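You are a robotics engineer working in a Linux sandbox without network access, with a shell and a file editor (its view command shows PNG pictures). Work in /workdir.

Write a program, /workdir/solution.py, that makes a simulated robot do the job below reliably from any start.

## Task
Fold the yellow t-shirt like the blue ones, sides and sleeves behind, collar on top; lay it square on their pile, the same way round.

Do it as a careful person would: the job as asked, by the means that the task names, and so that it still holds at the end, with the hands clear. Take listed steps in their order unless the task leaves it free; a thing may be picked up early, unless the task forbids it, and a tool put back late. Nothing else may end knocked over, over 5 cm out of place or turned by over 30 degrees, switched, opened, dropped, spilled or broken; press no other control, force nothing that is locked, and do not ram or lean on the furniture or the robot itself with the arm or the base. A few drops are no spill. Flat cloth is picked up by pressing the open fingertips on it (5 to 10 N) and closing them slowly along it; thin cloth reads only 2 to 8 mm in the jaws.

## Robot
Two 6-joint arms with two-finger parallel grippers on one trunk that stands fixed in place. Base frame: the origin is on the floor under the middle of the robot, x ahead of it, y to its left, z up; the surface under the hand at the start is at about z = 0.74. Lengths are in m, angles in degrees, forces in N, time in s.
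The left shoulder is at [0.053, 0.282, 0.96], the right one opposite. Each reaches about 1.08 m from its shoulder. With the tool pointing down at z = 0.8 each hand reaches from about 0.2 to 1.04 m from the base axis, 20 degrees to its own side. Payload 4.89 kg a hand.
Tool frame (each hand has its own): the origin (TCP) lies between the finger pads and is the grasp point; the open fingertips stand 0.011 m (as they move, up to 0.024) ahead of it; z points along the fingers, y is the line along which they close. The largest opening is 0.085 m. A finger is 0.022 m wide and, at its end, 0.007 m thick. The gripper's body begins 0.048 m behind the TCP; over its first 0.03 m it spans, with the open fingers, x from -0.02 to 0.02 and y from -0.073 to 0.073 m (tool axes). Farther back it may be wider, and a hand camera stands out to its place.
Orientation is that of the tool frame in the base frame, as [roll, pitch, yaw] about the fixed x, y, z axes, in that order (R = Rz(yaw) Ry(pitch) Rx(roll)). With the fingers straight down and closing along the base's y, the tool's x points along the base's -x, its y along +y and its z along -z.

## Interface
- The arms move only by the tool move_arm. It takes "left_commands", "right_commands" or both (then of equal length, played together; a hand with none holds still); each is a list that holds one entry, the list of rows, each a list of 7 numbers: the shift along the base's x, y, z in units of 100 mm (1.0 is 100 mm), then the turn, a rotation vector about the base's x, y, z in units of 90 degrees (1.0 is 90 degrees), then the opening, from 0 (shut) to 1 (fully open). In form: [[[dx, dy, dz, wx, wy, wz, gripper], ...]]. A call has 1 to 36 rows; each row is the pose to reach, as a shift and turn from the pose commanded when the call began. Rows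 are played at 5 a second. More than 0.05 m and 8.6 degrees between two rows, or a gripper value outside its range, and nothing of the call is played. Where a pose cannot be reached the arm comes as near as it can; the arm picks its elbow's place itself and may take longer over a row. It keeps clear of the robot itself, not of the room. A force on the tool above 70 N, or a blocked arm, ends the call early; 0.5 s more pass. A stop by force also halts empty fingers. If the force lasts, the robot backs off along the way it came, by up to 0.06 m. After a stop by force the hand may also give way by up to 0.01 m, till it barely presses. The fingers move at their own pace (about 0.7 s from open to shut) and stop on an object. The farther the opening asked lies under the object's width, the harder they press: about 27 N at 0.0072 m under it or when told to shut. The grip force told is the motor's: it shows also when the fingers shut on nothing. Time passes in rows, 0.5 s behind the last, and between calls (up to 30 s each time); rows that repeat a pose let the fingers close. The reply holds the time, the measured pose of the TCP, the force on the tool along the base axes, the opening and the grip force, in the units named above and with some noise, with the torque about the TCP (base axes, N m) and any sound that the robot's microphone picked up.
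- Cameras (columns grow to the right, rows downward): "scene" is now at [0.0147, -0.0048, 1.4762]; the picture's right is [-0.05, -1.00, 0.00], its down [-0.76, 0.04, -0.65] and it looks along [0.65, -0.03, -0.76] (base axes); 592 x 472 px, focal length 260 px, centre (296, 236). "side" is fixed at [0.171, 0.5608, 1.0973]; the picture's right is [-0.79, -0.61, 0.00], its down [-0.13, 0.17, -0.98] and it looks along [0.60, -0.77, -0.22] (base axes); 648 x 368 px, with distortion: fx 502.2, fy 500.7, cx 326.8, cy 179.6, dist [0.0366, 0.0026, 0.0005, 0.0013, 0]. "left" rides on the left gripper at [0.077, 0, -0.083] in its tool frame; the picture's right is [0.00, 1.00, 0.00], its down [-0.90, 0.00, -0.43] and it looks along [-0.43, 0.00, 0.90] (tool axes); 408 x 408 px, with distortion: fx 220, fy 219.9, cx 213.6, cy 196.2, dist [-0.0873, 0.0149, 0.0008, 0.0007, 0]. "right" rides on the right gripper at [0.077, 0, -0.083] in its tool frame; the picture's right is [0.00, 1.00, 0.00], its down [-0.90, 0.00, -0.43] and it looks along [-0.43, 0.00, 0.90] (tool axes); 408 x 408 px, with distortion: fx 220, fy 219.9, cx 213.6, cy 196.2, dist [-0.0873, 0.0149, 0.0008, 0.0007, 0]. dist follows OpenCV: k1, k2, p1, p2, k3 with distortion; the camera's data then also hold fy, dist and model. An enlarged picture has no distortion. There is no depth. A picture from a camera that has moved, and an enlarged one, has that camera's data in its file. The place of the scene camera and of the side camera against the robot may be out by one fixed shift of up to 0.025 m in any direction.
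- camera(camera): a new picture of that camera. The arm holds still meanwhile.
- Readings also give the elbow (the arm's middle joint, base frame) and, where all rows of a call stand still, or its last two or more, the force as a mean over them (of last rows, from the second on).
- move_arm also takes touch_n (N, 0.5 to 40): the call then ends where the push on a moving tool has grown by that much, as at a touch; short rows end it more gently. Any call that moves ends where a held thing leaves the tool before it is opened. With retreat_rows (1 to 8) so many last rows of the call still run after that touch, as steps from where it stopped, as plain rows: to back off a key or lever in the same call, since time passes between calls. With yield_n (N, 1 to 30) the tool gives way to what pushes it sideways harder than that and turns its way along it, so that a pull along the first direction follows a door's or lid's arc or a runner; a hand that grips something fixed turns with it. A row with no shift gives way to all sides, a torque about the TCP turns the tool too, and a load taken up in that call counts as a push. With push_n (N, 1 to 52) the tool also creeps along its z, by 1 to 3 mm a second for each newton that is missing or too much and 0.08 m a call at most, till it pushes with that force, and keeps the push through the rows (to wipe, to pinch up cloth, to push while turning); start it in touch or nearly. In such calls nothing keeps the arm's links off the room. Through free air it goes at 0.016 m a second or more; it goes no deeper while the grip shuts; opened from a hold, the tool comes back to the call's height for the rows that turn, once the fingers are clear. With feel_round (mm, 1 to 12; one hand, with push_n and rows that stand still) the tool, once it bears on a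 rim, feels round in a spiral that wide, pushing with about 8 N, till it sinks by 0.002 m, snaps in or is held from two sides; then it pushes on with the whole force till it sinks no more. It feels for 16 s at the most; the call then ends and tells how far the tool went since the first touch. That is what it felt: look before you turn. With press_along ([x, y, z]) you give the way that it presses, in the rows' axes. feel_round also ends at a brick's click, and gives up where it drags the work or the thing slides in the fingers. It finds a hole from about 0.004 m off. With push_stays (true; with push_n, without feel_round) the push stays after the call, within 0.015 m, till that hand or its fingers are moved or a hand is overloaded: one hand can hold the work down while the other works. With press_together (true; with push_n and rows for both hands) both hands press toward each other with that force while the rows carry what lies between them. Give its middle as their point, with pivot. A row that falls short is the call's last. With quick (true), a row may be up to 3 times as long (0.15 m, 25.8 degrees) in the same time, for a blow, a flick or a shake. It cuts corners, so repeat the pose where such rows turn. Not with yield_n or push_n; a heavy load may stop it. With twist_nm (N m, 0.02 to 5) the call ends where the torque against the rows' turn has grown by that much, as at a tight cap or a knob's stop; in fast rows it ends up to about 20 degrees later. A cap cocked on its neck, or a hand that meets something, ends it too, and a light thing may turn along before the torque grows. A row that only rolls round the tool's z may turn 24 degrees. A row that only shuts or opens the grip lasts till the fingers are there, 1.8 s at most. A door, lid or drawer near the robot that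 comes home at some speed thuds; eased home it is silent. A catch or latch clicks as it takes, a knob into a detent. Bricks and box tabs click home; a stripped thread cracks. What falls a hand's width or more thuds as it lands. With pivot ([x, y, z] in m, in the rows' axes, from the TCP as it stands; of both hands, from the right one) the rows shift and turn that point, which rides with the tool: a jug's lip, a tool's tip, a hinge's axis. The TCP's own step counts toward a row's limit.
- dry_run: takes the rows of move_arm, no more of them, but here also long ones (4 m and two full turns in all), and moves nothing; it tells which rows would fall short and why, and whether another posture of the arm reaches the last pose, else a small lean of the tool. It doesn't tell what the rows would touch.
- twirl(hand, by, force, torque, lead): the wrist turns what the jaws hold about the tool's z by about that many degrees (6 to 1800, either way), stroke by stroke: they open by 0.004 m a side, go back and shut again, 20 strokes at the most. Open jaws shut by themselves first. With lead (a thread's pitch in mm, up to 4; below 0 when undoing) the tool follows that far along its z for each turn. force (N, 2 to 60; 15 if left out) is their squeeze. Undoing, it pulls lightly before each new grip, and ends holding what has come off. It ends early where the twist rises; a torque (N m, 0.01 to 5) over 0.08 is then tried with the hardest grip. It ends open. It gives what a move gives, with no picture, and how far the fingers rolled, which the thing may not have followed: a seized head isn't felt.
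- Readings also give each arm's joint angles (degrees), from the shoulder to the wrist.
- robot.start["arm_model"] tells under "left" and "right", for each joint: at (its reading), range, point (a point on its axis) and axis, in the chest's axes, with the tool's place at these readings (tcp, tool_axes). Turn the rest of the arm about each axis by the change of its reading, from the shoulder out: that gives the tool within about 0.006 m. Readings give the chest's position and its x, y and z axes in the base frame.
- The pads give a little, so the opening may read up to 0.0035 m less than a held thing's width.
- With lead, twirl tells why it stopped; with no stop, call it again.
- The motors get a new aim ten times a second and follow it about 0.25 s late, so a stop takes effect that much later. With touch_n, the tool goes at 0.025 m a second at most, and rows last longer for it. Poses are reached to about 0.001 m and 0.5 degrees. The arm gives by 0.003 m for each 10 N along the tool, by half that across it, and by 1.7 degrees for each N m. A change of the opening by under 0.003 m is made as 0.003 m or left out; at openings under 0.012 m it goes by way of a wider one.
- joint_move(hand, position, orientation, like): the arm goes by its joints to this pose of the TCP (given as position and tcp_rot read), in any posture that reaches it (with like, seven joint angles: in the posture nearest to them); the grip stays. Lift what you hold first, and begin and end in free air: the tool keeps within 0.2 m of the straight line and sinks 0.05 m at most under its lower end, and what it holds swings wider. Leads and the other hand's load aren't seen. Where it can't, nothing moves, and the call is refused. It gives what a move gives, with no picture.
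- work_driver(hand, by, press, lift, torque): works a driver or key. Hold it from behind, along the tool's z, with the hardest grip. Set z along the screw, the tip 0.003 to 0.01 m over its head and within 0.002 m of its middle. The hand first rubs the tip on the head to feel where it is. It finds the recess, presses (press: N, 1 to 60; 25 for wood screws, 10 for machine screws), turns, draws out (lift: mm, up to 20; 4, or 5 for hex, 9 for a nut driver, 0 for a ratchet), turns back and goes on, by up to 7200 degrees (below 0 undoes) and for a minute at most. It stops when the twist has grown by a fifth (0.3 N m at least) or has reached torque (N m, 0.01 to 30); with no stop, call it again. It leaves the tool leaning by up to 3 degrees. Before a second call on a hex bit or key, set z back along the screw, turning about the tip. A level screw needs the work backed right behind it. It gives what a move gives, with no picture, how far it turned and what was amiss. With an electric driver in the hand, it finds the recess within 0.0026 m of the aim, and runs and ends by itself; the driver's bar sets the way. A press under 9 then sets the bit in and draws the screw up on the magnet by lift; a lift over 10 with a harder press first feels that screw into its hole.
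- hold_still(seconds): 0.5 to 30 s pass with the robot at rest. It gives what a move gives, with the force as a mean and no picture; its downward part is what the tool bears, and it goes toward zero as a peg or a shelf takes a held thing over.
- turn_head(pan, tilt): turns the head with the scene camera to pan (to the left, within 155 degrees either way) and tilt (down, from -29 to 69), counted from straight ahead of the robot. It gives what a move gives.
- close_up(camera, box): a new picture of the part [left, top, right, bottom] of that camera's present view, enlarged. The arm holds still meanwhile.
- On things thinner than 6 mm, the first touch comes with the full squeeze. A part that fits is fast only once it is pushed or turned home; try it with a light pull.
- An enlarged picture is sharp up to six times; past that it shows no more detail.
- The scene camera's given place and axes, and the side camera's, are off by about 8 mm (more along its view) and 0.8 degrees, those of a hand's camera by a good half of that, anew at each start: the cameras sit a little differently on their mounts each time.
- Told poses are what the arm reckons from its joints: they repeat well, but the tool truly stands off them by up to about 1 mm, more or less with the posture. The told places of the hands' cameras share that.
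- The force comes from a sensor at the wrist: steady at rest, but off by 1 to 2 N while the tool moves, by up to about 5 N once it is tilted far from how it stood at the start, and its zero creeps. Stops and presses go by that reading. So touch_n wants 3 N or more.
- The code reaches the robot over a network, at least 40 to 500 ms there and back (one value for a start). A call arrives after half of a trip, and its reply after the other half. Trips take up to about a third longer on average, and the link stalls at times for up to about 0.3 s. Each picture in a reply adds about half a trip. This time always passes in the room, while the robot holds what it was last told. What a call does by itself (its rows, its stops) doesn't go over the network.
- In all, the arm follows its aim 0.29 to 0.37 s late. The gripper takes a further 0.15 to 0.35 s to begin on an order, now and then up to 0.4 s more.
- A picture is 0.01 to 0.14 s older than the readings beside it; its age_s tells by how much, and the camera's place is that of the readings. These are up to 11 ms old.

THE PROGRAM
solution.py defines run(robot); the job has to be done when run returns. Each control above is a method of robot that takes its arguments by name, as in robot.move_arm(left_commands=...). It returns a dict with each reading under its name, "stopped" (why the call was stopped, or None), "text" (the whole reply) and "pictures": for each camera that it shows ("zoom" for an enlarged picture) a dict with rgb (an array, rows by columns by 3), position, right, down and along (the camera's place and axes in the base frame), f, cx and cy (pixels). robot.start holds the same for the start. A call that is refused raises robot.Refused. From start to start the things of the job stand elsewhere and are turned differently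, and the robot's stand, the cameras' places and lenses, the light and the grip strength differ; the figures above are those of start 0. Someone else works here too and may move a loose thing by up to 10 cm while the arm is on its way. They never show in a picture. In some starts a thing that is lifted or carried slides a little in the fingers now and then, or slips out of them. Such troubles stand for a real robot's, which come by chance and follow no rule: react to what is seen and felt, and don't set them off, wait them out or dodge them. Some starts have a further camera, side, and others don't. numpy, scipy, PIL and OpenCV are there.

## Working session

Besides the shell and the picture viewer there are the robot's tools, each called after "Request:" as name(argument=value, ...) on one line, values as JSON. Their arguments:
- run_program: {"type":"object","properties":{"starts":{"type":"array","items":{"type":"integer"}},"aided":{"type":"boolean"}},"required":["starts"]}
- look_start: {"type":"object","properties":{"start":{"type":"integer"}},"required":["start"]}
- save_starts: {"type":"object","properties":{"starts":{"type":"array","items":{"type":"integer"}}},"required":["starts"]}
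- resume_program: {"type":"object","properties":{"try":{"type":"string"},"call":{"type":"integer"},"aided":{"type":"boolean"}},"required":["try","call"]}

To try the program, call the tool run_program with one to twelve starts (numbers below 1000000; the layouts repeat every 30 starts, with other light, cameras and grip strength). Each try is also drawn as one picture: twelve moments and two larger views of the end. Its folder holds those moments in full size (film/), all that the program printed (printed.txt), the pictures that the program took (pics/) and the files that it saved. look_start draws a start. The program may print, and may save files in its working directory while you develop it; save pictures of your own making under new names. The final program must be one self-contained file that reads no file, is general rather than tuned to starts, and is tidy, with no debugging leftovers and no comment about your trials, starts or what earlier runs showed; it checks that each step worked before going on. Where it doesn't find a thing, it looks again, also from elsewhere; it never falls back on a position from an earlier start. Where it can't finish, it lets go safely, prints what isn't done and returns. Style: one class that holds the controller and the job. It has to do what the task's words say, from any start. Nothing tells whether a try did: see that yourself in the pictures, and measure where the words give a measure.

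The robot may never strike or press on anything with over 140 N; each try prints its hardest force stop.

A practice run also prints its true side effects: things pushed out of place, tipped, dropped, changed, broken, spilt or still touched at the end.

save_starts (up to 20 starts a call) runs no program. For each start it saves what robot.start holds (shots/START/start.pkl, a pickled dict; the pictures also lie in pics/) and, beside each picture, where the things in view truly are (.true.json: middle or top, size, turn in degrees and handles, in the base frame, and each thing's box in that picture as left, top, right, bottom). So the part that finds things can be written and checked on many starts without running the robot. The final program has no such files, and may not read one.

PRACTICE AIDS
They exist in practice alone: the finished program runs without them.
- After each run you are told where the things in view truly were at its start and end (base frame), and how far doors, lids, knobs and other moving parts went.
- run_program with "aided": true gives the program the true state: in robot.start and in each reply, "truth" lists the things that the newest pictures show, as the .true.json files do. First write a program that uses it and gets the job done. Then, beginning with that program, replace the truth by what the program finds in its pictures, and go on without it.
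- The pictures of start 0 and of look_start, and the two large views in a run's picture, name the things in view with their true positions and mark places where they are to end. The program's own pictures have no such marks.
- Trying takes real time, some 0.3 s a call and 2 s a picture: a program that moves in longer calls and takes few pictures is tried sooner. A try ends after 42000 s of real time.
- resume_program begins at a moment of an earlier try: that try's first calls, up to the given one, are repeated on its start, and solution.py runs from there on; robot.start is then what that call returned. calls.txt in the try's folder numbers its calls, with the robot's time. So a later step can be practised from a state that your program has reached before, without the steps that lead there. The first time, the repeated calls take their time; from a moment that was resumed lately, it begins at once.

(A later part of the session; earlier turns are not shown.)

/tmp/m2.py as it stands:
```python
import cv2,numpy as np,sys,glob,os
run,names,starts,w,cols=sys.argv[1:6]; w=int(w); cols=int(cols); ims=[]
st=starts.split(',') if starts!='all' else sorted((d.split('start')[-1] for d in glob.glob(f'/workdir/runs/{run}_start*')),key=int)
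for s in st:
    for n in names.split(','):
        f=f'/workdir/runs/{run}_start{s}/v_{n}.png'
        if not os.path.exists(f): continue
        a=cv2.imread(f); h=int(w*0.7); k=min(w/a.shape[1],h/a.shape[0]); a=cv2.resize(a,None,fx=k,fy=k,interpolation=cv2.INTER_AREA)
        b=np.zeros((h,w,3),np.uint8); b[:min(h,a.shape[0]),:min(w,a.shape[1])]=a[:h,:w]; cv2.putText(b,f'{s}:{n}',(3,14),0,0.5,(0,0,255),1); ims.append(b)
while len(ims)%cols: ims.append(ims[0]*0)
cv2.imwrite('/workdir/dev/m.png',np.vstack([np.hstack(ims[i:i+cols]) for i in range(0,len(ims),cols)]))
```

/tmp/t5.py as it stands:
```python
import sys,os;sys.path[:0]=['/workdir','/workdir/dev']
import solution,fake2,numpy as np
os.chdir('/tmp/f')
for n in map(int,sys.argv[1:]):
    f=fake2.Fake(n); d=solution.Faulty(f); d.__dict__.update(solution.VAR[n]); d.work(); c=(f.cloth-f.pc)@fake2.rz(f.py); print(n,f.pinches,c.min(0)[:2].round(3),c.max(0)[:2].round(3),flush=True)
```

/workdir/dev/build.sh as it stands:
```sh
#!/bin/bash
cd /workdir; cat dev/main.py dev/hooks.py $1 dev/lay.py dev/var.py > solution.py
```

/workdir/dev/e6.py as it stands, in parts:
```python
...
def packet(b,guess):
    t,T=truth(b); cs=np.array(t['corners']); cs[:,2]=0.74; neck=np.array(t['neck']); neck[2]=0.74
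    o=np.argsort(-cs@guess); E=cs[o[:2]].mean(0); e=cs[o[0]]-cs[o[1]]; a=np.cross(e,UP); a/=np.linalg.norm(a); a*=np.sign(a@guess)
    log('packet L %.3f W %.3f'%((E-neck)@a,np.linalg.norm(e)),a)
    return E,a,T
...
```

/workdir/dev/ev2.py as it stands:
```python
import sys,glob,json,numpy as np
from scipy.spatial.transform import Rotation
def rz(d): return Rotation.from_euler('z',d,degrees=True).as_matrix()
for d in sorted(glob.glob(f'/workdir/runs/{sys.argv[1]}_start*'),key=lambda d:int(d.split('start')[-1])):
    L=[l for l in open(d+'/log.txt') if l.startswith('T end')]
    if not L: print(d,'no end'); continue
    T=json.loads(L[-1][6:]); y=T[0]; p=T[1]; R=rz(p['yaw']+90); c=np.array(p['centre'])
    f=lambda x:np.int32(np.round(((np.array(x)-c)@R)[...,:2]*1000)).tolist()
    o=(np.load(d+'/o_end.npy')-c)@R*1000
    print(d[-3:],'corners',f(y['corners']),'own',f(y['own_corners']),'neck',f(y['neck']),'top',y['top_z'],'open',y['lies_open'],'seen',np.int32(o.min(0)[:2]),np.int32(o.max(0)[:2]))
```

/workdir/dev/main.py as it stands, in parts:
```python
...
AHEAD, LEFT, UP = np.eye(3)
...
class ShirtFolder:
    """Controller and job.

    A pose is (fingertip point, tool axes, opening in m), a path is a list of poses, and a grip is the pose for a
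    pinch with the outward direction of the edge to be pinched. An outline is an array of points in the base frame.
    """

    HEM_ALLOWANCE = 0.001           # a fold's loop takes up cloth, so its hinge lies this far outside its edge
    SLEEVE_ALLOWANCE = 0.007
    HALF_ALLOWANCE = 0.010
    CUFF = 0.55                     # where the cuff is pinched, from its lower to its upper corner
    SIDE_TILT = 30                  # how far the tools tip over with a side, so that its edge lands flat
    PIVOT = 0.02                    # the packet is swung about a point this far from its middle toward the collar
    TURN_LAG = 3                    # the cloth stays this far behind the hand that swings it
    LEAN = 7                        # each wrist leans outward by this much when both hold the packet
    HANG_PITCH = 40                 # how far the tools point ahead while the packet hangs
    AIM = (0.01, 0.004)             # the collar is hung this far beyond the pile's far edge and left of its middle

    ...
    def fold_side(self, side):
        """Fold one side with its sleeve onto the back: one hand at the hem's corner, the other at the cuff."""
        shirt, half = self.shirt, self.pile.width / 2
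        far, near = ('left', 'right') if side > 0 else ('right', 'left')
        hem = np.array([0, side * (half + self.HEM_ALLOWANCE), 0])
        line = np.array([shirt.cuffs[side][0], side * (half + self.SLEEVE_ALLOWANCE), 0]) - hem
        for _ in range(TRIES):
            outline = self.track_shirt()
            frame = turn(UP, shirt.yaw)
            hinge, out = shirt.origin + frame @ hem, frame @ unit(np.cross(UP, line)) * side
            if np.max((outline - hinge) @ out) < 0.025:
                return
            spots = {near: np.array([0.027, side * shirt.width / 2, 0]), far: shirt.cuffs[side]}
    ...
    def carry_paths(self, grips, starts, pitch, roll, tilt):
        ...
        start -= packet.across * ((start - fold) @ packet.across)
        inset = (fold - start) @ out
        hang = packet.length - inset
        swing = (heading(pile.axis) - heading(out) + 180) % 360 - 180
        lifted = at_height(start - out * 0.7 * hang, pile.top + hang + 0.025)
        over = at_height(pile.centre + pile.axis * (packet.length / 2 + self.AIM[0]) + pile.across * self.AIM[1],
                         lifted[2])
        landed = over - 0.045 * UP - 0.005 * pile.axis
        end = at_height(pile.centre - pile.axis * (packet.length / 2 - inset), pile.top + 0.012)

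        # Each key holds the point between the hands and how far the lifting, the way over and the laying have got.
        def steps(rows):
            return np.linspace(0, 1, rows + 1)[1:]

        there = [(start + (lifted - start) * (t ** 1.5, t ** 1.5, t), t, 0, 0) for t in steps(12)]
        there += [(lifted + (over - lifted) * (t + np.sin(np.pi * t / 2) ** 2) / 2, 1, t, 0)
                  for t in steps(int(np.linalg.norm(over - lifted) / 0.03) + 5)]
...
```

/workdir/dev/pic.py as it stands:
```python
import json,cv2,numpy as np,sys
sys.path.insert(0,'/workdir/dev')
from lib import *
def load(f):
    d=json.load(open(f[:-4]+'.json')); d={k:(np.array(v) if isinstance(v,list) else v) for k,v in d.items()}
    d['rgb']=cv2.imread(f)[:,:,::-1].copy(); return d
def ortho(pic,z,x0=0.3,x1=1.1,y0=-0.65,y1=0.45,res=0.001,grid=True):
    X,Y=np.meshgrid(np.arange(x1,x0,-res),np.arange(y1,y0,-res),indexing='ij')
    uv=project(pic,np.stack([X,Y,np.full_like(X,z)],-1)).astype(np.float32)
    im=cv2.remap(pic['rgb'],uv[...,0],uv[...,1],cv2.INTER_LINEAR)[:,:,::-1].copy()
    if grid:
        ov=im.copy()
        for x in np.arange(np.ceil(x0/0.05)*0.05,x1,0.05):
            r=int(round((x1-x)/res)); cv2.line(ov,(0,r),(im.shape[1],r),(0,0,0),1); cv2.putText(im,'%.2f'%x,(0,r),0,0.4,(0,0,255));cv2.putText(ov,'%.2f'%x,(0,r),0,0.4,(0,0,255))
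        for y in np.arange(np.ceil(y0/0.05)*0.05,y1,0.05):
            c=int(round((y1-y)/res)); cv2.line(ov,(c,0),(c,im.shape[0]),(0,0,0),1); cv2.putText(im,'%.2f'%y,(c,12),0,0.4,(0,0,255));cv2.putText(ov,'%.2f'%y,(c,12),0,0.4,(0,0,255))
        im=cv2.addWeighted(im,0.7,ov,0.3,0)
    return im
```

```bash
cd /workdir && sed -n '/^MODE/,$p' runs/015_start1203/solution.py; diff <(sed -n '1,/^import json, time/p' runs/015_start1203/solution.py) runs/017_start7170/solution.py; for s in 23315 66669 151511 299983; do grep -E '^(errors|pile2|shirt|way)' runs/015_start$s/log.txt | cut -c1-200; done; cut -c1-150 runs/017_start215323/calls.txt | sed -n 30,70p
```

```text
MODE='all'
VAR={4:dict(PIVOT=0.0),5:dict(PIVOT=0.0,HEM_ALLOWANCE=-0.001),23:dict(PIVOT=0.0),9:dict(PIVOT=0.04),19:dict(PIVOT=0.04,HEM_ALLOWANCE=-0.001),28:dict(HEM_ALLOWANCE=-0.001)}
59c59
<     OVERSHOOT = 0.01                # the collar is set down this far beyond the pile, as laying draws it back
---
>     AIM = (0.01, 0.004)             # the collar is hung this far beyond the pile's far edge and left of its middle
467,469c467,471
<     def carry(self, paths):
<         """Follow the paths with the cloth in hand. After a slip or a stop, what is still held is laid back."""
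<         starts = {hand: self.pose(hand) for hand in paths}
---
>     def carry(self, grips, paths):
>         """Follow the paths with the cloth in hand; tell whether it got to their ends.
> 
>         After a slip or a stop, a fold that is over its top is finished, and anything else is drawn out flat again.
>         """
472,476c474,484
<         if any(map(self.holding, paths)):
<             row = self.progress(paths)
<             self.go({hand: path[row] for hand, path in paths.items()})
<             self.play({hand: path[row::-1] + [starts[hand]] for hand, path in paths.items()})
<         return False
---
>         held = list(filter(self.holding, paths))
>         if not held:
>             return False
>         heights = np.array([tip[2] - TABLE for tip, _, _ in paths[held[0]]])
>         now = self.progress(paths)
>         finish = now >= heights.argmax() and heights[-1] < 0.05
>         rows = range(now, len(heights)) if finish else np.flatnonzero(heights[:now + 1] > 0.02)[::-1]
>         for row, pull in zip(rows, np.linspace(0, 0 if finish else 0.03, len(rows))):
>             shifts = {hand: pull * out + 0.05 * UP * (hand not in held) for hand, (_, out) in grips.items()}
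>             self.go({hand: (path[row][0] + shifts[hand], *path[row][1:]) for hand, path in paths.items()})
>         return finish
523,526c531,534
<             edges = {near: np.array([0.027, side * shirt.width / 2, 0]), far: shirt.cuffs[side]}
<             edges = {hand: shirt.origin + frame @ edge for hand, edge in edges.items()}
<             grips = {hand: self.grip(edge, out, -AHEAD) for hand, edge in edges.items()
<                      if np.linalg.norm(outline - edge, axis=1).min() < 0.015}
---
>             spots = {near: np.array([0.027, side * shirt.width / 2, 0]), far: shirt.cuffs[side]}
>             edges = {hand: outline[np.linalg.norm(outline - shirt.origin - frame @ spot, axis=1).argmin()]
>                      for hand, spot in spots.items()}
>             grips = {hand: self.grip(edge, out, -AHEAD) for hand, edge in edges.items() if (edge - hinge) @ out > 0.025}
537c545
<                 if self.carry(paths({hand: self.pose(hand)[0] for hand in grips}, *way)):
---
>                 if self.carry(grips, paths({hand: self.pose(hand)[0] for hand in grips}, *way)):
558c566
<             if strip.length < self.pile.length + 0.025:
---
>             if strip.length < self.pile.length + 0.035:
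578c586
<                 if self.carry(paths({hand: self.pose(hand)[0] for hand in grips}, drag)):
---
>                 if self.carry(grips, paths({hand: self.pose(hand)[0] for hand in grips}, drag)):
632c640,641
<         over = at_height(pile.centre + pile.axis * (packet.length / 2 + self.OVERSHOOT), lifted[2])
---
>         over = at_height(pile.centre + pile.axis * (packet.length / 2 + self.AIM[0]) + pile.across * self.AIM[1],
>                          lifted[2])
679a689,690
>             if max(abs(packet.width - self.pile.width), packet.span - packet.width) > 0.025:
>                 raise RuntimeError('the folded shirt has lost its shape')
691c702
<                 if self.carry(there):
---
>                 if self.carry(grips, there):
708c719
<         shirt = self.oblong(self.from_above('yellow', pile.centre, pile.top + 0.01), pile.axis)
---
>         shirt = self.oblong(self.from_above('yellow', pile.centre, pile.top + 0.015), pile.axis)
731,733d741
< 
< 
< import json, time
errors {'scene': [-3.898, 3.484, 24.506, -1.067, 0.265, -5.511], 'right': [-5.943, 1.313, 0.384, 6.696, -1.469, 1.486]}
pile2 c [0.54, -0.291] yaw 5.8 L 0.222 W 0.181 span 0.184
shirt [0.49, 0.109] yaw -3.4 L 0.447 W 0.330 {1: [0.297, 0.232], -1: [0.295, -0.23]}
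way [0.02, 16.0]
way [0.0, 0.0]
way [0.17]
way [40, 0, 40]
errors {'scene': [-10.799, 4.519, -13.046, 3.279, 11.432, -4.814], 'right': [0.607, 5.232, 6.784, 8.127, 1.629, -0.216]}
pile2 c [0.505, -0.425] yaw -0.9 L 0.221 W 0.180 span 0.184
shirt [0.373, -0.032] yaw -4.1 L 0.449 W 0.332 {1: [0.297, 0.232], -1: [0.298, -0.232]}
way [0.0, 0.0]
way [0.0, 0.0]
way [0.13]
way [40, 0, 33]
errors {'scene': [-6.881, 13.733, 2.874, 14.011, 8.853, 17.917], 'right': [0.69, 2.651, -6.075, 3.894, -0.536, -2.058]}
pile2 c [0.592, -0.293] yaw 8.2 L 0.220 W 0.179 span 0.183
shirt [0.438, 0.098] yaw 1.4 L 0.447 W 0.330 {1: [0.298, 0.232], -1: [0.297, -0.231]}
way [0.0, 16.0]
way [0.0, 0.0]
way [0.18]
way [40, 0, 40]
errors {'scene': [-11.791, 2.431, 18.927, -1.826, -0.067, -1.993], 'right': [2.061, 1.738, -3.292, -2.934, 4.39, 2.897]}
pile2 c [0.582, -0.468] yaw 1.8 L 0.221 W 0.180 span 0.183
shirt [0.48, -0.114] yaw 4.3 L 0.448 W 0.331 {1: [0.297, 0.231], -1: [0.298, -0.233]}
way [0.0, 0.0]
way [0.02, 16.0]
way [0.2]
way [55, 10, 40]
30 50.8 s close_up
31 51.8 s dry_run
32 55.6 s move_arm
33 57.3 s move_arm
34 59.0 s move_arm
35 59.4 s close_up
36 62.6 s move_arm
37 66.7 s move_arm
38 69.4 s move_arm
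39 72.7 s move_arm
40 73.1 s close_up
41 74.8 s move_arm
42 75.2 s close_up
43 76.3 s dry_run
44 79.8 s move_arm
45 81.5 s move_arm
46 83.2 s move_arm
47 83.6 s close_up
48 86.1 s move_arm
49 90.4 s move_arm
50 93.0 s move_arm
51 96.5 s move_arm
52 97.0 s close_up
53 100.9 s move_arm
54 102.3 s hold_still
55 102.7 s camera
56 103.5 s dry_run
57 107.4 s move_arm
58 109.1 s move_arm
59 110.8 s move_arm
60 112.4 s move_arm
61 112.8 s close_up
62 115.3 s move_arm
63 121.8 s move_arm
64 124.6 s move_arm
65 127.9 s move_arm
66 129.3 s hold_still
67 129.7 s camera
68 132.9 s move_arm
69 134.3 s hold_still
70 134.7 s camera
```

```bash
cd /workdir && cp dev/main.py dev/main_017.py && python - <<'EOF'
p='dev/main.py'; s=open(p).read()
def rep(a,b):
    global s
    assert s.count(a)==1,(s.count(a),a); s=s.replace(a,b)
rep('''    HEM_ALLOWANCE = 0.001           # a fold's loop takes up cloth, so its hinge lies this far outside its edge
    SLEEVE_ALLOWANCE = 0.007
''','''    SLEEVE_ALLOWANCE = 0.004        # a fold's loop takes up cloth, so its hinge lies this far outside its edge
''')
rep("hem = np.array([0, side * (half + self.HEM_ALLOWANCE), 0])","hem = side * half * LEFT")
rep('''    AIM = (0.01, 0.004)             # the collar is hung this far beyond the pile's far edge and left of its middle
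''','''    AIM = (0.005, 0.008)            # the collar is hung this far beyond the pile's far edge and left of its middle
    OVERRUN = 0.005                 # the fold is drawn this far beyond the near edge, as it rolls back when let go
''')
rep("pile.axis * (packet.length / 2 - inset), pile.top + 0.012)","pile.axis * (packet.length / 2 - inset + self.OVERRUN), pile.top + 0.012)")
open(p,'w').write(s)
EOF
cat > dev/var.py <<'EOF'
MODE='all'
VAR={15:dict(SLIP=(1,'right',-11)),
     3:dict(SLIP=(1,'left',-6)),
     16:dict(SLIP=(2,'left',-6)),
     4:dict(SLIP=(2,'right',-11)),
     24:dict(SLIP=(3,'left',-13)),
     6:dict(SLIP=(3,'right',-7)),
     25:dict(SLIP=(4,'right',6)),
     26:dict(SLIP=(4,'left',17))}
EOF
awk 'length>120{print FILENAME": "FNR}' dev/main.py
cp dev/main.py solution.py; python /tmp/t.py $(seq 0 29) 2>&1 | grep -v '^The yellow' | cut -c1-230
bash dev/build.sh dev/fault.py; python /tmp/t5.py 15 3 24 25 2>&1 | tail
```

```text
0 [0.0, 0.0]     [ 45 360 237 184] 0.1s | [0.0, 0.0]     [ 10 397 239 187] 0.1s | [0.16]         [ 88 530 433 134] 0.1s | grip 95 | [55, 0, 40]    [ 16 556 206 150] 0.2s
1 [0.0, 0.0]     [100 367 254 182] 0.1s | [0.0, 0.0]     [ 21 450 249 187] 0.1s | [0.14]         [ 82 561 418 136] 0.1s | grip 114 | [70, 0, 40]    [ 11 544 146 127] 0.2s
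2 [0.0, 0.0]     [ 91 364 251 182] 0.1s | [0.0, 0.0]     [ 18 443 255 189] 0.0s | [0.13]         [ 81 558 406 134] 0.1s | grip 87 | [40, 0, 33]    [ 13 614 126 128] 0.1s
3 [0.0, 16.0]    [ 19 474 240 184] 0.1s | [0.0, 0.0]     [ 74 314 250 184] 0.0s | [0.2]          [ 69 570 420 136] 0.1s | grip 79 | [40, 0, 40]    [ 77 599 245 174] 0.1s
4 [0.0, 0.0]     [ 63 308 234 180] 0.0s | [0.0, 16.0]    [ 18 465 257 188] 0.1s | [0.2]          [ 80 588 383 134] 0.1s | grip 91 | [70, 15, 33]   [ 18 547 132 139] 1.4s
5 [0.02, 16.0]   [ 13 456 258 191] 0.1s | [0.0, 0.0]     [ 56 300 226 179] 0.0s | [0.2]          [ 80 588 375 136] 0.0s | grip 48 | [40, 0, 40]    [ 80 642 184 156] 0.1s
6 [0.02, 16.0]   [ 13 450 237 184] 0.1s | [0.0, 0.0]     [ 52 303 240 181] 0.0s | [0.2]          [ 61 556 426 136] 0.1s | grip 37 | [40, 0, 40]    [ 69 556 234 157] 0.1s
7 [0.0, 16.0]    [ 31 460 257 187] 0.1s | [0.0, 0.0]     [ 59 320 235 181] 0.1s | [0.19]         [ 81 571 401 136] 0.1s | grip 86 | [70, 0, 40]    [ 21 486 313 180] 0.4s
8 [0.0, 0.0]     [ 86 373 254 182] 0.1s | [0.0, 0.0]     [ 24 437 251 190] 0.1s | [0.13]         [ 85 548 420 135] 0.1s | grip 98 | [70, 0, 40]    [ 12 575 137 130] 0.4s
9 [0.0, 0.0]     [123 411 252 183] 0.1s | [0.0, 0.0]     [ 62 472 259 186] 0.0s | [0.1]          [ 86 544 437 135] 0.1s | grip 106 | [40, 0, 26]    [ 25 594 151 135] 0.2s
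10 [0.0, 0.0]     [120 323 227 178] 0.1s | [0.0, 8.0]     [ 21 519 288 199] 0.1s | [0.13]         [ 83 626 324 136] 0.1s | grip 103 | [70, 5, 26]    [ 11 510 142 125] 1.0s
11 [0.0, 16.0]    [ 27 510 262 189] 0.1s | [0.0, 0.0]     [107 318 241 180] 0.1s | [0.19]         [ 87 616 369 136] 0.1s | grip 62 | [40, 0, 40]    [ 89 579 223 158] 0.1s
12 [0.0, 0.0]     [ 71 408 260 185] 0.1s | [0.0, 0.0]     [ 59 420 255 185] 0.0s | [0.11]         [ 86 507 458 136] 0.1s | grip 84 | [55, 0, 40]    [ 16 564 232 165] 0.2s
13 [0.0, 0.0]     [ 76 285 230 180] 0.1s | [0.02, 16.0]   [ 14 467 264 194] 0.1s | [0.2]          [ 87 603 358 136] 0.1s | grip 93 | [70, 5, 40]    [ 10 564 139 134] 0.6s
14 [0.0, 0.0]     [ 60 409 259 187] 0.1s | [0.0, 0.0]     [ 56 408 248 185] 0.0s | [0.11]         [ 81 500 456 135] 0.1s | grip 77 | [40, 0, 40]    [ 51 624 178 151] 0.1s
15 [0.0, 0.0]     [ 69 402 254 183] 0.1s | [0.0, 0.0]     [ 53 418 257 187] 0.1s | [0.1]          [ 79 504 451 135] 0.1s | grip 79 | [55, 0, 40]    [ 25 574 205 154] 0.2s
16 [0.0, 0.0]     [ 32 371 240 185] 0.0s | [0.0, 0.0]     [ 22 381 235 184] 0.0s | [0.15]         [ 80 500 460 136] 0.1s | grip 79 | [40, 0, 33]    [ 61 618 212 164] 0.1s
17 [0.0, 0.0]     [119 406 254 186] 0.1s | [0.0, 0.0]     [ 57 466 254 185] 0.0s | [0.11]         [ 85 542 443 136] 0.1s | grip 118 | [40, 0, 26]    [ 38 584 129 124] 0.2s
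18 [0.0, 8.0]     [ 34 445 253 188] 0.1s | [0.0, 0.0]     [ 68 353 246 182] 0.1s | [0.16]         [ 85 551 420 135] 0.1s | grip 73 | [40, 0, 40]    [ 58 605 206 159] 0.1s
19 [0.0, 0.0]     [145 384 232 182] 0.0s | [0.0, 0.0]     [ 44 499 281 195] 0.0s | [0.08]         [ 83 577 385 135] 0.1s | grip 86 | [70, 20, 40]   [ 15 514 213 165] 1.3s
20 [0.0, 0.0]     [ 96 314 247 180] 0.0s | [0.0, 16.0]    [ 20 498 250 187] 0.1s | [0.2]          [ 80 601 389 136] 0.1s | grip 102 | [70, 0, 33]    [ 15 580 130 128] 0.4s
21 [0.0, 0.0]     [ 59 346 240 184] 0.1s | [0.0, 8.0]     [ 27 435 249 189] 0.1s | [0.17]         [ 87 551 420 136] 0.1s | grip 85 | [40, 0, 33]    [ 11 537 136 120] 0.2s
22 [0.0, 0.0]     [ 91 391 260 184] 0.1s | [0.0, 0.0]     [ 42 442 255 189] 0.1s | [0.11]         [ 79 533 435 135] 0.1s | grip 97 | [55, 0, 33]    [ 31 583 139 130] 0.2s
23 [0.0, 0.0]     [ 89 299 242 179] 0.1s | [0.0, 16.0]    [  8 490 257 192] 0.1s | [0.21]         [ 86 622 355 136] 0.1s | grip 123 | [55, 10, 26]   [ 10 498 154 132] 1.0s
24 [0.0, 0.0]     [ 86 361 260 185] 0.1s | [0.0, 0.0]     [ 13 436 237 184] 0.0s | [0.16]         [ 83 553 431 136] 0.1s | grip 91 | [55, 0, 40]    [ 17 633 131 137] 0.1s
25 [0.0, 0.0]     [ 94 377 261 185] 0.1s | [0.0, 0.0]     [ 27 442 241 184] 0.0s | [0.15]         [ 88 545 440 136] 0.1s | grip 110 | [70, 5, 40]    [ 20 565 174 146] 0.6s
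26 [0.0, 0.0]     [ 48 402 247 185] 0.1s | [0.0, 0.0]     [ 52 398 252 186] 0.1s | [0.12]         [ 81 497 461 136] 0.1s | grip 67 | [40, 0, 40]    [ 41 632 137 136] 0.1s
27 [0.0, 16.0]    [ 23 479 252 188] 0.1s | [0.0, 0.0]     [ 78 316 246 181] 0.1s | [0.2]          [ 82 590 393 135] 0.1s | grip 88 | [40, 0, 40]    [ 18 516 311 182] 0.1s
28 [0.0, 0.0]     [ 97 329 252 183] 0.1s | [0.0, 8.0]     [  9 473 237 184] 0.1s | [0.2]          [ 85 583 415 136] 0.1s | grip 99 | [55, 0, 26]    [ 10 593 129 130] 0.4s
29 [0.0, 0.0]     [ 84 399 255 182] 0.1s | [0.0, 0.0]     [ 50 436 263 189] 0.1s | [0.1]          [ 87 523 435 134] 0.1s | grip 87 | [40, 0, 33]    [ 60 618 180 148] 0.2s
  File "/workdir/solution.py", line 93, in play
    self.state = self.robot.move_arm(**self.commands(part), **options)
                 ~~~~~~~~~~~~~~~~~~~^^^^^^^^^^^^^^^^^^^^^^^^^^^^^^^^^^
  File "/workdir/dev/fake2.py", line 50, in move_arm
    if rel: s.drop(rel)
            ~~~~~~^^^^^
  File "/workdir/dev/fake2.py", line 64, in drop
    k=M[:,2].argmax(); m=(M[k]-M[-1])*V(1,1,0); m/=np.linalg.norm(m); line=M[len(M)-(9 if abs(m[1])>.7 else 11)]@m
                                                                           ~^^^^^^^^^^^^^^^^^^^^^^^^^^^^^^^^^^^^
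IndexError: index -6 is out of bounds for axis 0 with size 5
```

Request:
run_program(starts=[2115,2103,2116,2104,2124,2106,2125,2126,2113,2102,2107,2129], aided=true)

```text
start 2115: the program ran to its end; ended at 204 s after 127 calls; force stops 0; side effects: none; picture: runs/018_start2115/film.png
truly, at the start (base frame, m): yellow t-shirt middle [0.649, -0.009, 0.742], its own corners (two of the hem, then the upper outer ends) [[0.421, -0.181, 0.742], [0.414, 0.152, 0.742], [0.758, 0.246, 0.743], [0.77, -0.259, 0.743]], the middle of its top edge [0.852, -0.004, 0.742], 100% lying open; folded blue t-shirt middle [0.611, -0.4, 0.771], turned -92.0 degrees; folded blue t-shirt middle [0.621, -0.399, 0.75], turned -94.0 degrees
truly, at the end (base frame, m): yellow t-shirt middle [0.601, -0.401, 0.795], its own corners (two of the hem, then the upper outer ends) [[0.683, -0.353, 0.788], [0.678, -0.458, 0.791], [0.642, -0.391, 0.786], [0.632, -0.413, 0.794]], the middle of its top edge [0.721, -0.415, 0.783], 31% lying open; folded blue t-shirt middle [0.611, -0.4, 0.771], turned -92.0 degrees; folded blue t-shirt middle [0.621, -0.399, 0.75], turned -94.0 degrees
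The yellow shirt lies folded on the pile.

start 2103: the program ran to its end; ended at 231 s after 120 calls; force stops 0; side effects: none; picture: runs/018_start2103/film.png
truly, at the start (base frame, m): yellow t-shirt middle [0.696, 0.1, 0.742], its own corners (two of the hem, then the upper outer ends) [[0.485, -0.092, 0.742], [0.447, 0.239, 0.742], [0.782, 0.363, 0.743], [0.839, -0.138, 0.743]], the middle of its top edge [0.898, 0.123, 0.742], 100% lying open; folded blue t-shirt middle [0.591, -0.302, 0.771], turned -90.0 degrees; folded blue t-shirt middle [0.601, -0.299, 0.75], turned -93.0 degrees
truly, at the end (base frame, m): yellow t-shirt middle [0.582, -0.299, 0.794], its own corners (two of the hem, then the upper outer ends) [[0.668, -0.24, 0.792], [0.664, -0.346, 0.788], [0.63, -0.248, 0.792], [0.633, -0.353, 0.798]], the middle of its top edge [0.703, -0.298, 0.783], 28% lying open; folded blue t-shirt middle [0.591, -0.302, 0.771], turned -90.0 degrees; folded blue t-shirt middle [0.601, -0.299, 0.75], turned -93.0 degrees
truly, parts that move: door lever turns from 0 (shut) to 40 (open) degrees: -0 at the start, -0 to -0 on the way, -0 at the end
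The yellow shirt lies folded on the pile.

start 2116: the program ran to its end; ended at 199 s after 120 calls; force stops 0; side effects: none; picture: runs/018_start2116/film.png
truly, at the start (base frame, m): yellow t-shirt middle [0.692, -0.009, 0.742], its own corners (two of the hem, then the upper outer ends) [[0.459, -0.173, 0.742], [0.463, 0.16, 0.742], [0.81, 0.242, 0.743], [0.804, -0.263, 0.743]], the middle of its top edge [0.895, -0.012, 0.742], 100% lying open; folded blue t-shirt middle [0.545, -0.353, 0.771], turned -94.0 degrees; folded blue t-shirt middle [0.555, -0.353, 0.75], turned -97.0 degrees; door lever middle [1.022, 0.511, 1.021], turned to -0.0 degrees (shut 0.0, open 40.0)
truly, at the end (base frame, m): yellow t-shirt middle [0.537, -0.356, 0.794], its own corners (two of the hem, then the upper outer ends) [[0.63, -0.296, 0.791], [0.611, -0.417, 0.787], [0.577, -0.325, 0.786], [0.584, -0.411, 0.803]], the middle of its top edge [0.657, -0.37, 0.783], 31% lying open; folded blue t-shirt middle [0.545, -0.353, 0.771], turned -94.0 degrees; folded blue t-shirt middle [0.555, -0.353, 0.75], turned -97.0 degrees
truly, parts that move: door lever turns from 0 (shut) to 40 (open) degrees: -0 at the start, -0 to -0 on the way, -0 at the end
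The yellow shirt lies folded on the pile.

start 2104: the program ran to its end; ended at 199 s after 131 calls; force stops 0; side effects: none; picture: runs/018_start2104/film.png
truly, at the start (base frame, m): yellow t-shirt middle [0.709, -0.081, 0.742], its own corners (two of the hem, then the upper outer ends) [[0.48, -0.25, 0.742], [0.475, 0.082, 0.742], [0.82, 0.173, 0.743], [0.827, -0.331, 0.743]], the middle of its top edge [0.912, -0.078, 0.742], 100% lying open; folded blue t-shirt middle [0.553, -0.51, 0.771], turned -90.0 degrees; folded blue t-shirt middle [0.563, -0.507, 0.75], turned -92.0 degrees
truly, at the end (base frame, m): yellow t-shirt middle [0.544, -0.508, 0.795], its own corners (two of the hem, then the upper outer ends) [[0.616, -0.482, 0.797], [0.627, -0.552, 0.784], [0.586, -0.454, 0.792], [0.578, -0.55, 0.795]], the middle of its top edge [0.667, -0.505, 0.783], 28% lying open; folded blue t-shirt middle [0.553, -0.51, 0.771], turned -90.0 degrees; folded blue t-shirt middle [0.563, -0.507, 0.75], turned -92.0 degrees
truly, parts that move: door lever turns from 0 (shut) to 40 (open) degrees: -0 at the start, -0 to -0 on the way, -0 at the end
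The yellow shirt lies folded on the pile.

start 2124: the program ran to its end; ended at 120 s after 85 calls; force stops 0; side effects: none; picture: runs/018_start2124/film.png
truly, at the start (base frame, m): yellow t-shirt middle [0.662, -0.064, 0.742], its own corners (two of the hem, then the upper outer ends) [[0.418, -0.213, 0.742], [0.444, 0.119, 0.742], [0.796, 0.178, 0.743], [0.757, -0.325, 0.743]], the middle of its top edge [0.864, -0.08, 0.742], 100% lying open; folded blue t-shirt middle [0.543, -0.452, 0.771], turned -95.0 degrees; folded blue t-shirt middle [0.553, -0.454, 0.75], turned -98.0 degrees
truly, at the end (base frame, m): yellow t-shirt middle [0.483, -0.054, 0.738], its own corners (two of the hem, then the upper outer ends) [[0.317, -0.044, 0.658], [0.318, -0.015, 0.662], [0.568, -0.114, 0.766], [0.573, -0.023, 0.76]], the middle of its top edge [0.676, -0.074, 0.742], 43% lying open; folded blue t-shirt middle [0.543, -0.452, 0.771], turned -95.0 degrees; folded blue t-shirt middle [0.553, -0.454, 0.75], turned -98.0 degrees
truly, parts that move: door lever turns from 0 (shut) to 40 (open) degrees: -0 at the start, -0 to -0 on the way, -0 at the end
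Not done: the shirt did not fold in half

start 2106: the program ran to its end; ended at 182 s after 123 calls; force stops 0; side effects: none; picture: runs/018_start2106/film.png
truly, at the start (base frame, m): yellow t-shirt middle [0.717, 0.106, 0.742], its own corners (two of the hem, then the upper outer ends) [[0.5, -0.08, 0.742], [0.472, 0.252, 0.742], [0.81, 0.367, 0.743], [0.853, -0.136, 0.743]], the middle of its top edge [0.919, 0.122, 0.742], 100% lying open; folded blue t-shirt middle [0.612, -0.283, 0.771], turned -80.0 degrees; folded blue t-shirt middle [0.623, -0.271, 0.75], turned -83.0 degrees
truly, at the end (base frame, m): yellow t-shirt middle [0.6, -0.286, 0.793], its own corners (two of the hem, then the upper outer ends) [[0.656, -0.196, 0.786], [0.685, -0.311, 0.786], [0.647, -0.236, 0.787], [0.654, -0.323, 0.798]], the middle of its top edge [0.727, -0.274, 0.783], 32% lying open; folded blue t-shirt middle [0.612, -0.283, 0.771], turned -80.0 degrees; folded blue t-shirt middle [0.623, -0.271, 0.75], turned -83.0 degrees
The yellow shirt lies folded on the pile.

start 2125: the program ran to its end; ended at 252 s after 138 calls; force stops 0; side effects: none; picture: runs/018_start2125/film.png
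truly, at the start (base frame, m): yellow t-shirt middle [0.648, -0.06, 0.742], its own corners (two of the hem, then the upper outer ends) [[0.402, -0.204, 0.742], [0.433, 0.128, 0.742], [0.786, 0.181, 0.743], [0.738, -0.322, 0.743]], the middle of its top edge [0.85, -0.079, 0.742], 100% lying open; folded blue t-shirt middle [0.604, -0.447, 0.771], turned -91.0 degrees; folded blue t-shirt middle [0.614, -0.445, 0.75], turned -94.0 degrees
truly, at the end (base frame, m): yellow t-shirt middle [0.593, -0.453, 0.794], its own corners (two of the hem, then the upper outer ends) [[0.677, -0.411, 0.786], [0.68, -0.503, 0.792], [0.65, -0.407, 0.791], [0.637, -0.518, 0.804]], the middle of its top edge [0.715, -0.469, 0.783], 28% lying open; folded blue t-shirt middle [0.604, -0.447, 0.771], turned -91.0 degrees; folded blue t-shirt middle [0.614, -0.445, 0.75], turned -94.0 degrees
truly, parts that move: door lever turns from 0 (shut) to 40 (open) degrees: -0 at the start, -0 to -0 on the way, -0 at the end
The yellow shirt lies folded on the pile.

start 2126: the program ran to its end; ended at 234 s after 155 calls; force stops 0; side effects: none; picture: runs/018_start2126/film.png
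truly, at the start (base frame, m): yellow t-shirt middle [0.663, 0.005, 0.742], its own corners (two of the hem, then the upper outer ends) [[0.434, -0.165, 0.742], [0.429, 0.168, 0.742], [0.774, 0.259, 0.743], [0.782, -0.245, 0.743]], the middle of its top edge [0.866, 0.008, 0.742], 100% lying open; folded blue t-shirt middle [0.543, -0.388, 0.771], turned -87.0 degrees; folded blue t-shirt middle [0.554, -0.382, 0.75], turned -90.0 degrees
truly, at the end (base frame, m): yellow t-shirt middle [0.725, 0.003, 0.759], its own corners (two of the hem, then the upper outer ends) [[0.592, -0.069, 0.742], [0.705, -0.053, 0.747], [0.689, 0.002, 0.758], [0.615, 0.009, 0.741]], the middle of its top edge [0.743, -0.083, 0.748], 24% lying open; folded blue t-shirt middle [0.543, -0.388, 0.771], turned -87.0 degrees; folded blue t-shirt middle [0.554, -0.382, 0.75], turned -90.0 degrees
Not done: the folded shirt has lost its shape

start 2113: the program ran to its end; ended at 176 s after 111 calls; force stops 0; side effects: none; picture: runs/018_start2113/film.png
truly, at the start (base frame, m): yellow t-shirt middle [0.712, -0.097, 0.742], its own corners (two of the hem, then the upper outer ends) [[0.494, -0.281, 0.742], [0.468, 0.05, 0.742], [0.807, 0.163, 0.743], [0.846, -0.34, 0.743]], the middle of its top edge [0.914, -0.081, 0.742], 100% lying open; folded blue t-shirt middle [0.585, -0.471, 0.771], turned -88.0 degrees; folded blue t-shirt middle [0.595, -0.466, 0.75], turned -91.0 degrees
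truly, at the end (base frame, m): yellow t-shirt middle [0.578, -0.47, 0.794], its own corners (two of the hem, then the upper outer ends) [[0.661, -0.417, 0.786], [0.664, -0.531, 0.786], [0.619, -0.435, 0.787], [0.628, -0.507, 0.792]], the middle of its top edge [0.699, -0.466, 0.783], 30% lying open; folded blue t-shirt middle [0.585, -0.471, 0.771], turned -88.0 degrees; folded blue t-shirt middle [0.595, -0.466, 0.75], turned -91.0 degrees
The yellow shirt lies folded on the pile.

start 2102: the program ran to its end; ended at 177 s after 112 calls; force stops 0; side effects: none; picture: runs/018_start2102/film.png
truly, at the start (base frame, m): yellow t-shirt middle [0.656, -0.053, 0.742], its own corners (two of the hem, then the upper outer ends) [[0.43, -0.227, 0.742], [0.419, 0.106, 0.742], [0.762, 0.203, 0.743], [0.779, -0.301, 0.743]], the middle of its top edge [0.859, -0.046, 0.742], 100% lying open; folded blue t-shirt middle [0.518, -0.435, 0.771], turned -90.0 degrees; folded blue t-shirt middle [0.528, -0.432, 0.75], turned -92.0 degrees
truly, at the end (base frame, m): yellow t-shirt middle [0.502, -0.434, 0.794], its own corners (two of the hem, then the upper outer ends) [[0.585, -0.383, 0.786], [0.587, -0.47, 0.788], [0.553, -0.39, 0.794], [0.562, -0.478, 0.803]], the middle of its top edge [0.622, -0.441, 0.783], 29% lying open; folded blue t-shirt middle [0.518, -0.435, 0.771], turned -89.0 degrees; folded blue t-shirt middle [0.528, -0.432, 0.75], turned -92.0 degrees
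truly, parts that move: door lever turns from 0 (shut) to 40 (open) degrees: -0 at the start, -0 to -0 on the way, -0 at the end
The yellow shirt lies folded on the pile.

start 2107: the program ran to its end; ended at 182 s after 113 calls; force stops 0; side effects: none; picture: runs/018_start2107/film.png
truly, at the start (base frame, m): yellow t-shirt middle [0.705, 0.068, 0.742], its own corners (two of the hem, then the upper outer ends) [[0.473, -0.097, 0.742], [0.474, 0.236, 0.742], [0.821, 0.32, 0.743], [0.818, -0.185, 0.743]], the middle of its top edge [0.908, 0.067, 0.742], 100% lying open; folded blue t-shirt middle [0.705, -0.352, 0.771], turned -94.0 degrees; folded blue t-shirt middle [0.715, -0.352, 0.75], turned -96.0 degrees; door lever middle [1.022, 0.561, 1.021], turned to -0.0 degrees (shut 0.0, open 40.0)
truly, at the end (base frame, m): yellow t-shirt middle [0.702, -0.352, 0.793], its own corners (two of the hem, then the upper outer ends) [[0.794, -0.303, 0.785], [0.783, -0.412, 0.786], [0.746, -0.316, 0.79], [0.76, -0.383, 0.791]], the middle of its top edge [0.821, -0.369, 0.782], 30% lying open; folded blue t-shirt middle [0.705, -0.352, 0.771], turned -94.0 degrees; folded blue t-shirt middle [0.715, -0.352, 0.75], turned -96.0 degrees
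truly, parts that move: door lever turns from 0 (shut) to 40 (open) degrees: -0 at the start, -0 to -0 on the way, -0 at the end
The yellow shirt lies folded on the pile.

start 2129: the program ran to its end; ended at 176 s after 113 calls; force stops 0; side effects: none; picture: runs/018_start2129/film.png
truly, at the start (base frame, m): yellow t-shirt middle [0.64, -0.021, 0.742], its own corners (two of the hem, then the upper outer ends) [[0.415, -0.196, 0.742], [0.402, 0.136, 0.742], [0.744, 0.236, 0.743], [0.765, -0.268, 0.743]], the middle of its top edge [0.843, -0.013, 0.742], 100% lying open; folded blue t-shirt middle [0.535, -0.366, 0.771], turned -90.0 degrees; folded blue t-shirt middle [0.545, -0.363, 0.75], turned -93.0 degrees
truly, at the end (base frame, m): yellow t-shirt middle [0.527, -0.368, 0.794], its own corners (two of the hem, then the upper outer ends) [[0.613, -0.322, 0.789], [0.606, -0.427, 0.785], [0.573, -0.323, 0.791], [0.576, -0.414, 0.8]], the middle of its top edge [0.646, -0.369, 0.783], 29% lying open; folded blue t-shirt middle [0.535, -0.366, 0.771], turned -90.0 degrees; folded blue t-shirt middle [0.545, -0.363, 0.75], turned -93.0 degrees
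The yellow shirt lies folded on the pile.
```

```bash
cd /workdir && cp dev/main.py solution.py && python dev/ev2.py 018 2>&1 | cut -c1-200; sed -i 's/pp=\[p for p in P\[:-1\] if np.linalg.norm(p\[.position.\]-end\[.position.\])<0.03\]\[-1\]/pp=[p for p in P[:-1] if np.linalg.norm(p["position"]-end["position"])<0.03 and f.contour(p,"blue") is not None][-1:]\n    if not pp or "Not done" in open(d+"\/printed.txt").read(): print(d,"not stacked"); continue\n    pp=pp[0]/' dev/ev5.py; python dev/ev5.py 018; cp dev/m.png dev/m1.png;  python /tmp/m2.py 018 back1,back2,back3,back4,packet1s,packet2s,packet4s 2115,2103,2116,2104,2124,2106,2125,2126 330 5; for s in 2115 2103 2116 2104 2124 2106 2125 2126; do echo == $s; grep -E '^(FAULT|carry|packet|layout|way|end)' runs/018_start$s/log.txt | cut -c1-100 | tr '\n' ';'; echo; done
```

```text
102 corners [[-111, 84], [-121, -78], [95, -98], [94, 93]] own [[68, 51], [68, -36], [36, 44], [43, -44]] neck [104, -8] top 0.815 open 0.29 seen [-126  -98] [112 100]
103 corners [[-105, 80], [-111, -76], [105, -87], [104, 95]] own [[77, 62], [73, -44], [39, 54], [42, -51]] neck [112, 4] top 0.813 open 0.28 seen [-119  -91] [119 107]
104 corners [[-107, 79], [-110, -79], [108, -87], [106, 95]] own [[63, 28], [74, -42], [33, 56], [25, -40]] neck [114, 5] top 0.814 open 0.28 seen [-116  -91] [123  96]
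106 corners [[-118, 86], [-102, -90], [107, -102], [105, 89]] own [[58, 78], [67, -40], [43, 40], [34, -47]] neck [115, -11] top 0.812 open 0.32 seen [-124 -104] [125 105]
107 corners [[-112, -76], [105, -101], [113, 89], [-103, 84]] own [[85, 55], [82, -54], [38, 39], [57, -27]] neck [117, -9] top 0.817 open 0.3 seen [-116 -104] [128 100]
113 corners [[-104, 89], [-109, -84], [101, -100], [109, 92]] own [[78, 51], [77, -63], [35, 35], [42, -37]] neck [114, 1] top 0.815 open 0.3 seen [-116 -104] [123 104]
115 corners [[-113, -86], [105, -101], [97, 99], [-107, 87]] own [[70, 49], [69, -56], [31, 10], [21, -12]] neck [110, -11] top 0.816 open 0.31 seen [-118 -107] [121 102]
116 corners [[-112, -85], [96, -108], [113, 82], [-103, 85]] own [[81, 63], [70, -59], [30, 30], [43, -55]] neck [113, -9] top 0.813 open 0.31 seen [-121 -108] [121 100]
/workdir/runs/018_start2124 no end
125 corners [[-112, -75], [88, -107], [114, 71], [-99, 79]] own [[72, 37], [77, -55], [45, 41], [34, -70]] neck [111, -20] top 0.819 open 0.28 seen [-122 -104] [126 100]
/workdir/runs/018_start2126 no end
129 corners [[-108, 82], [-107, -86], [103, -94], [109, 88]] own [[78, 44], [71, -61], [38, 43], [41, -48]] neck [111, -3] top 0.813 open 0.29 seen [-115 -100] [120  99]
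   2102 dL +14 dW +5 dspan +13 | beyond pile: far +3 left +7 near +10 right +6 | turn +0.1 | span-W 10
   2103 dL +13 dW +1 dspan +12 | beyond pile: far +7 left +11 near +5 right +1 | turn +0.8 | span-W 14
   2104 dL +18 dW -5 dspan +2 | beyond pile: far +13 left +1 near +2 right +1 | turn +0.0 | span-W 11
   2106 dL +23 dW +11 dspan +19 | beyond pile: far +13 left +9 near +9 right +11 | turn -1.9 | span-W 11
   2107 dL +16 dW +7 dspan +17 | beyond pile: far +17 left +3 near +2 right +14 | turn -2.7 | span-W 14
   2113 dL +14 dW +13 dspan +21 | beyond pile: far +12 left +8 near +3 right +13 | turn -1.3 | span-W 11
   2115 dL +17 dW +16 dspan +23 | beyond pile: far +12 left +7 near +6 right +16 | turn -0.7 | span-W 11
   2116 dL +15 dW +15 dspan +21 | beyond pile: far +12 left +6 near +7 right +15 | turn -1.9 | span-W 11
/workdir/runs/018_start2124 not stacked
   2125 dL +18 dW -1 dspan +19 | beyond pile: far +15 left +4 near +9 right +15 | turn -3.9 | span-W 23
/workdir/runs/018_start2126 not stacked
   2129 dL +11 dW +8 dspan +13 | beyond pile: far +9 left +3 near +2 right +10 | turn -0.4 | span-W 8
== 2115
layout 15 {'SLIP': (1, 'right', -11)};way [0.0, 0.0];FAULT slip;carry False;way [0.0, 0.0];carry True;way [0.0, 0.0];carry True;packet1 c [0.626, -0.031] yaw 2.5 L 0.448 W 0.185 span 0.189;way [0.1];carry True;packet2 c [0.641, -0.033] yaw 4.1 L 0.236 W 0.188 span 0.192;packet3 c [0.686, -0.028] yaw 177.4 L 0.236 W 0.187 span 0.189;way [55, 0, 40];carry True;end c [0.612, -0.403] yaw -2.3 L 0.240 W 0.199 span 0.209;
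== 2103
layout 3 {'SLIP': (1, 'left', -6)};way [0.0, 16.0];FAULT slip;carry True;way [0.0, 0.0];carry True;packet1 c [0.679, 0.103] yaw 7.7 L 0.443 W 0.172 span 0.174;way [0.2];carry True;packet2 c [0.587, 0.091] yaw 7.4 L 0.234 W 0.181 span 0.183;packet3 c [0.631, 0.099] yaw -178.9 L 0.234 W 0.180 span 0.183;way [40, 0, 40];carry True;end c [0.59, -0.297] yaw 1.2 L 0.239 W 0.186 span 0.200;
== 2116
layout 16 {'SLIP': (2, 'left', -6)};way [0.0, 0.0];carry True;way [0.0, 0.0];FAULT slip;carry True;packet1 c [0.676, -0.008] yaw -0.0 L 0.445 W 0.180 span 0.185;way [0.15];carry True;packet2 c [0.637, -0.007] yaw -1.9 L 0.234 W 0.185 span 0.187;packet3 c [0.681, -0.009] yaw 176.7 L 0.234 W 0.184 span 0.187;way [40, 0, 33];carry True;end c [0.545, -0.357] yaw -5.4 L 0.240 W 0.198 span 0.210;
== 2104
layout 4 {'SLIP': (2, 'right', -11)};way [0.0, 0.0];carry True;way [0.01, 16.0];FAULT slip;carry False;way [0.0, 16.0];carry True;packet1 c [0.702, -0.05] yaw 2.6 L 0.441 W 0.169 span 0.175;way [0.19];carry True;packet2 c [0.626, -0.055] yaw 2.9 L 0.232 W 0.177 span 0.181;packet3 c [0.672, -0.05] yaw -179.8 L 0.232 W 0.175 span 0.181;way [55, 15, 33];carry True;end c [0.557, -0.508] yaw 0.6 L 0.243 W 0.177 span 0.188;
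== 2124
layout 24 {'SLIP': (3, 'left', -13)};way [0.0, 0.0];carry True;way [0.0, 8.0];carry True;packet1 c [0.649, -0.059] yaw -4.3 L 0.441 W 0.173 span 0.175;way [0.16];FAULT slip;carry False;packet2 c [0.509, -0.055] yaw -5.4 L 0.356 W 0.172 span 0.174;
== 2106
layout 6 {'SLIP': (3, 'right', -7)};way [0.03, 16.0];carry True;way [0.0, 0.0];carry True;packet1 c [0.704, 0.08] yaw 5.1 L 0.441 W 0.183 span 0.188;way [0.2];FAULT slip;carry True;packet2 c [0.61, 0.077] yaw 6.9 L 0.242 W 0.183 span 0.190;packet3 c [0.655, 0.087] yaw -170.1 L 0.245 W 0.184 span 0.190;way [40, 0, 40];carry True;end c [0.611, -0.284] yaw 8.1 L 0.251 W 0.198 span 0.210;
== 2125
layout 25 {'SLIP': (4, 'right', 6)};way [0.0, 0.0];carry True;way [0.0, 0.0];carry True;packet1 c [0.631, -0.055] yaw -4.6 L 0.442 W 0.174 span 0.179;way [0.14];carry True;packet2 c [0.601, -0.052] yaw -4.5 L 0.234 W 0.182 span 0.186;packet3 c [0.645, -0.047] yaw 178.3 L 0.235 W 0.182 span 0.186;way [70, 0, 40];FAULT slip;carry False;packet4 c [0.676, -0.027] yaw -176.0 L 0.235 W 0.177 span 0.190;way [70, 5, 40];carry True;end c [0.605, -0.45] yaw -5.0 L 0.244 W 0.182 span 0.205;
== 2126
layout 26 {'SLIP': (4, 'left', 17)};way [0.0, 0.0];carry True;way [0.0, 0.0];carry True;packet1 c [0.646, 0.003] yaw 0.9 L 0.441 W 0.172 span 0.177;way [0.12];carry True;packet2 c [0.634, 0.002] yaw 1.3 L 0.232 W 0.177 span 0.180;packet3 c [0.676, 0.007] yaw -178.3 L 0.234 W 0.176 span 0.180;way [40, 0, 40];FAULT slip;carry False;packet4 c [0.718, -0.023] yaw 150.3 L 0.239 W 0.154 span 0.181;packet5 c [0.712, -0.009] yaw 162.4 L 0.240 W 0.157 span 0.188;packet6 c [0.712, -0.002] yaw 178.7 L 0.237 W 0.158 span 0.190;
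```

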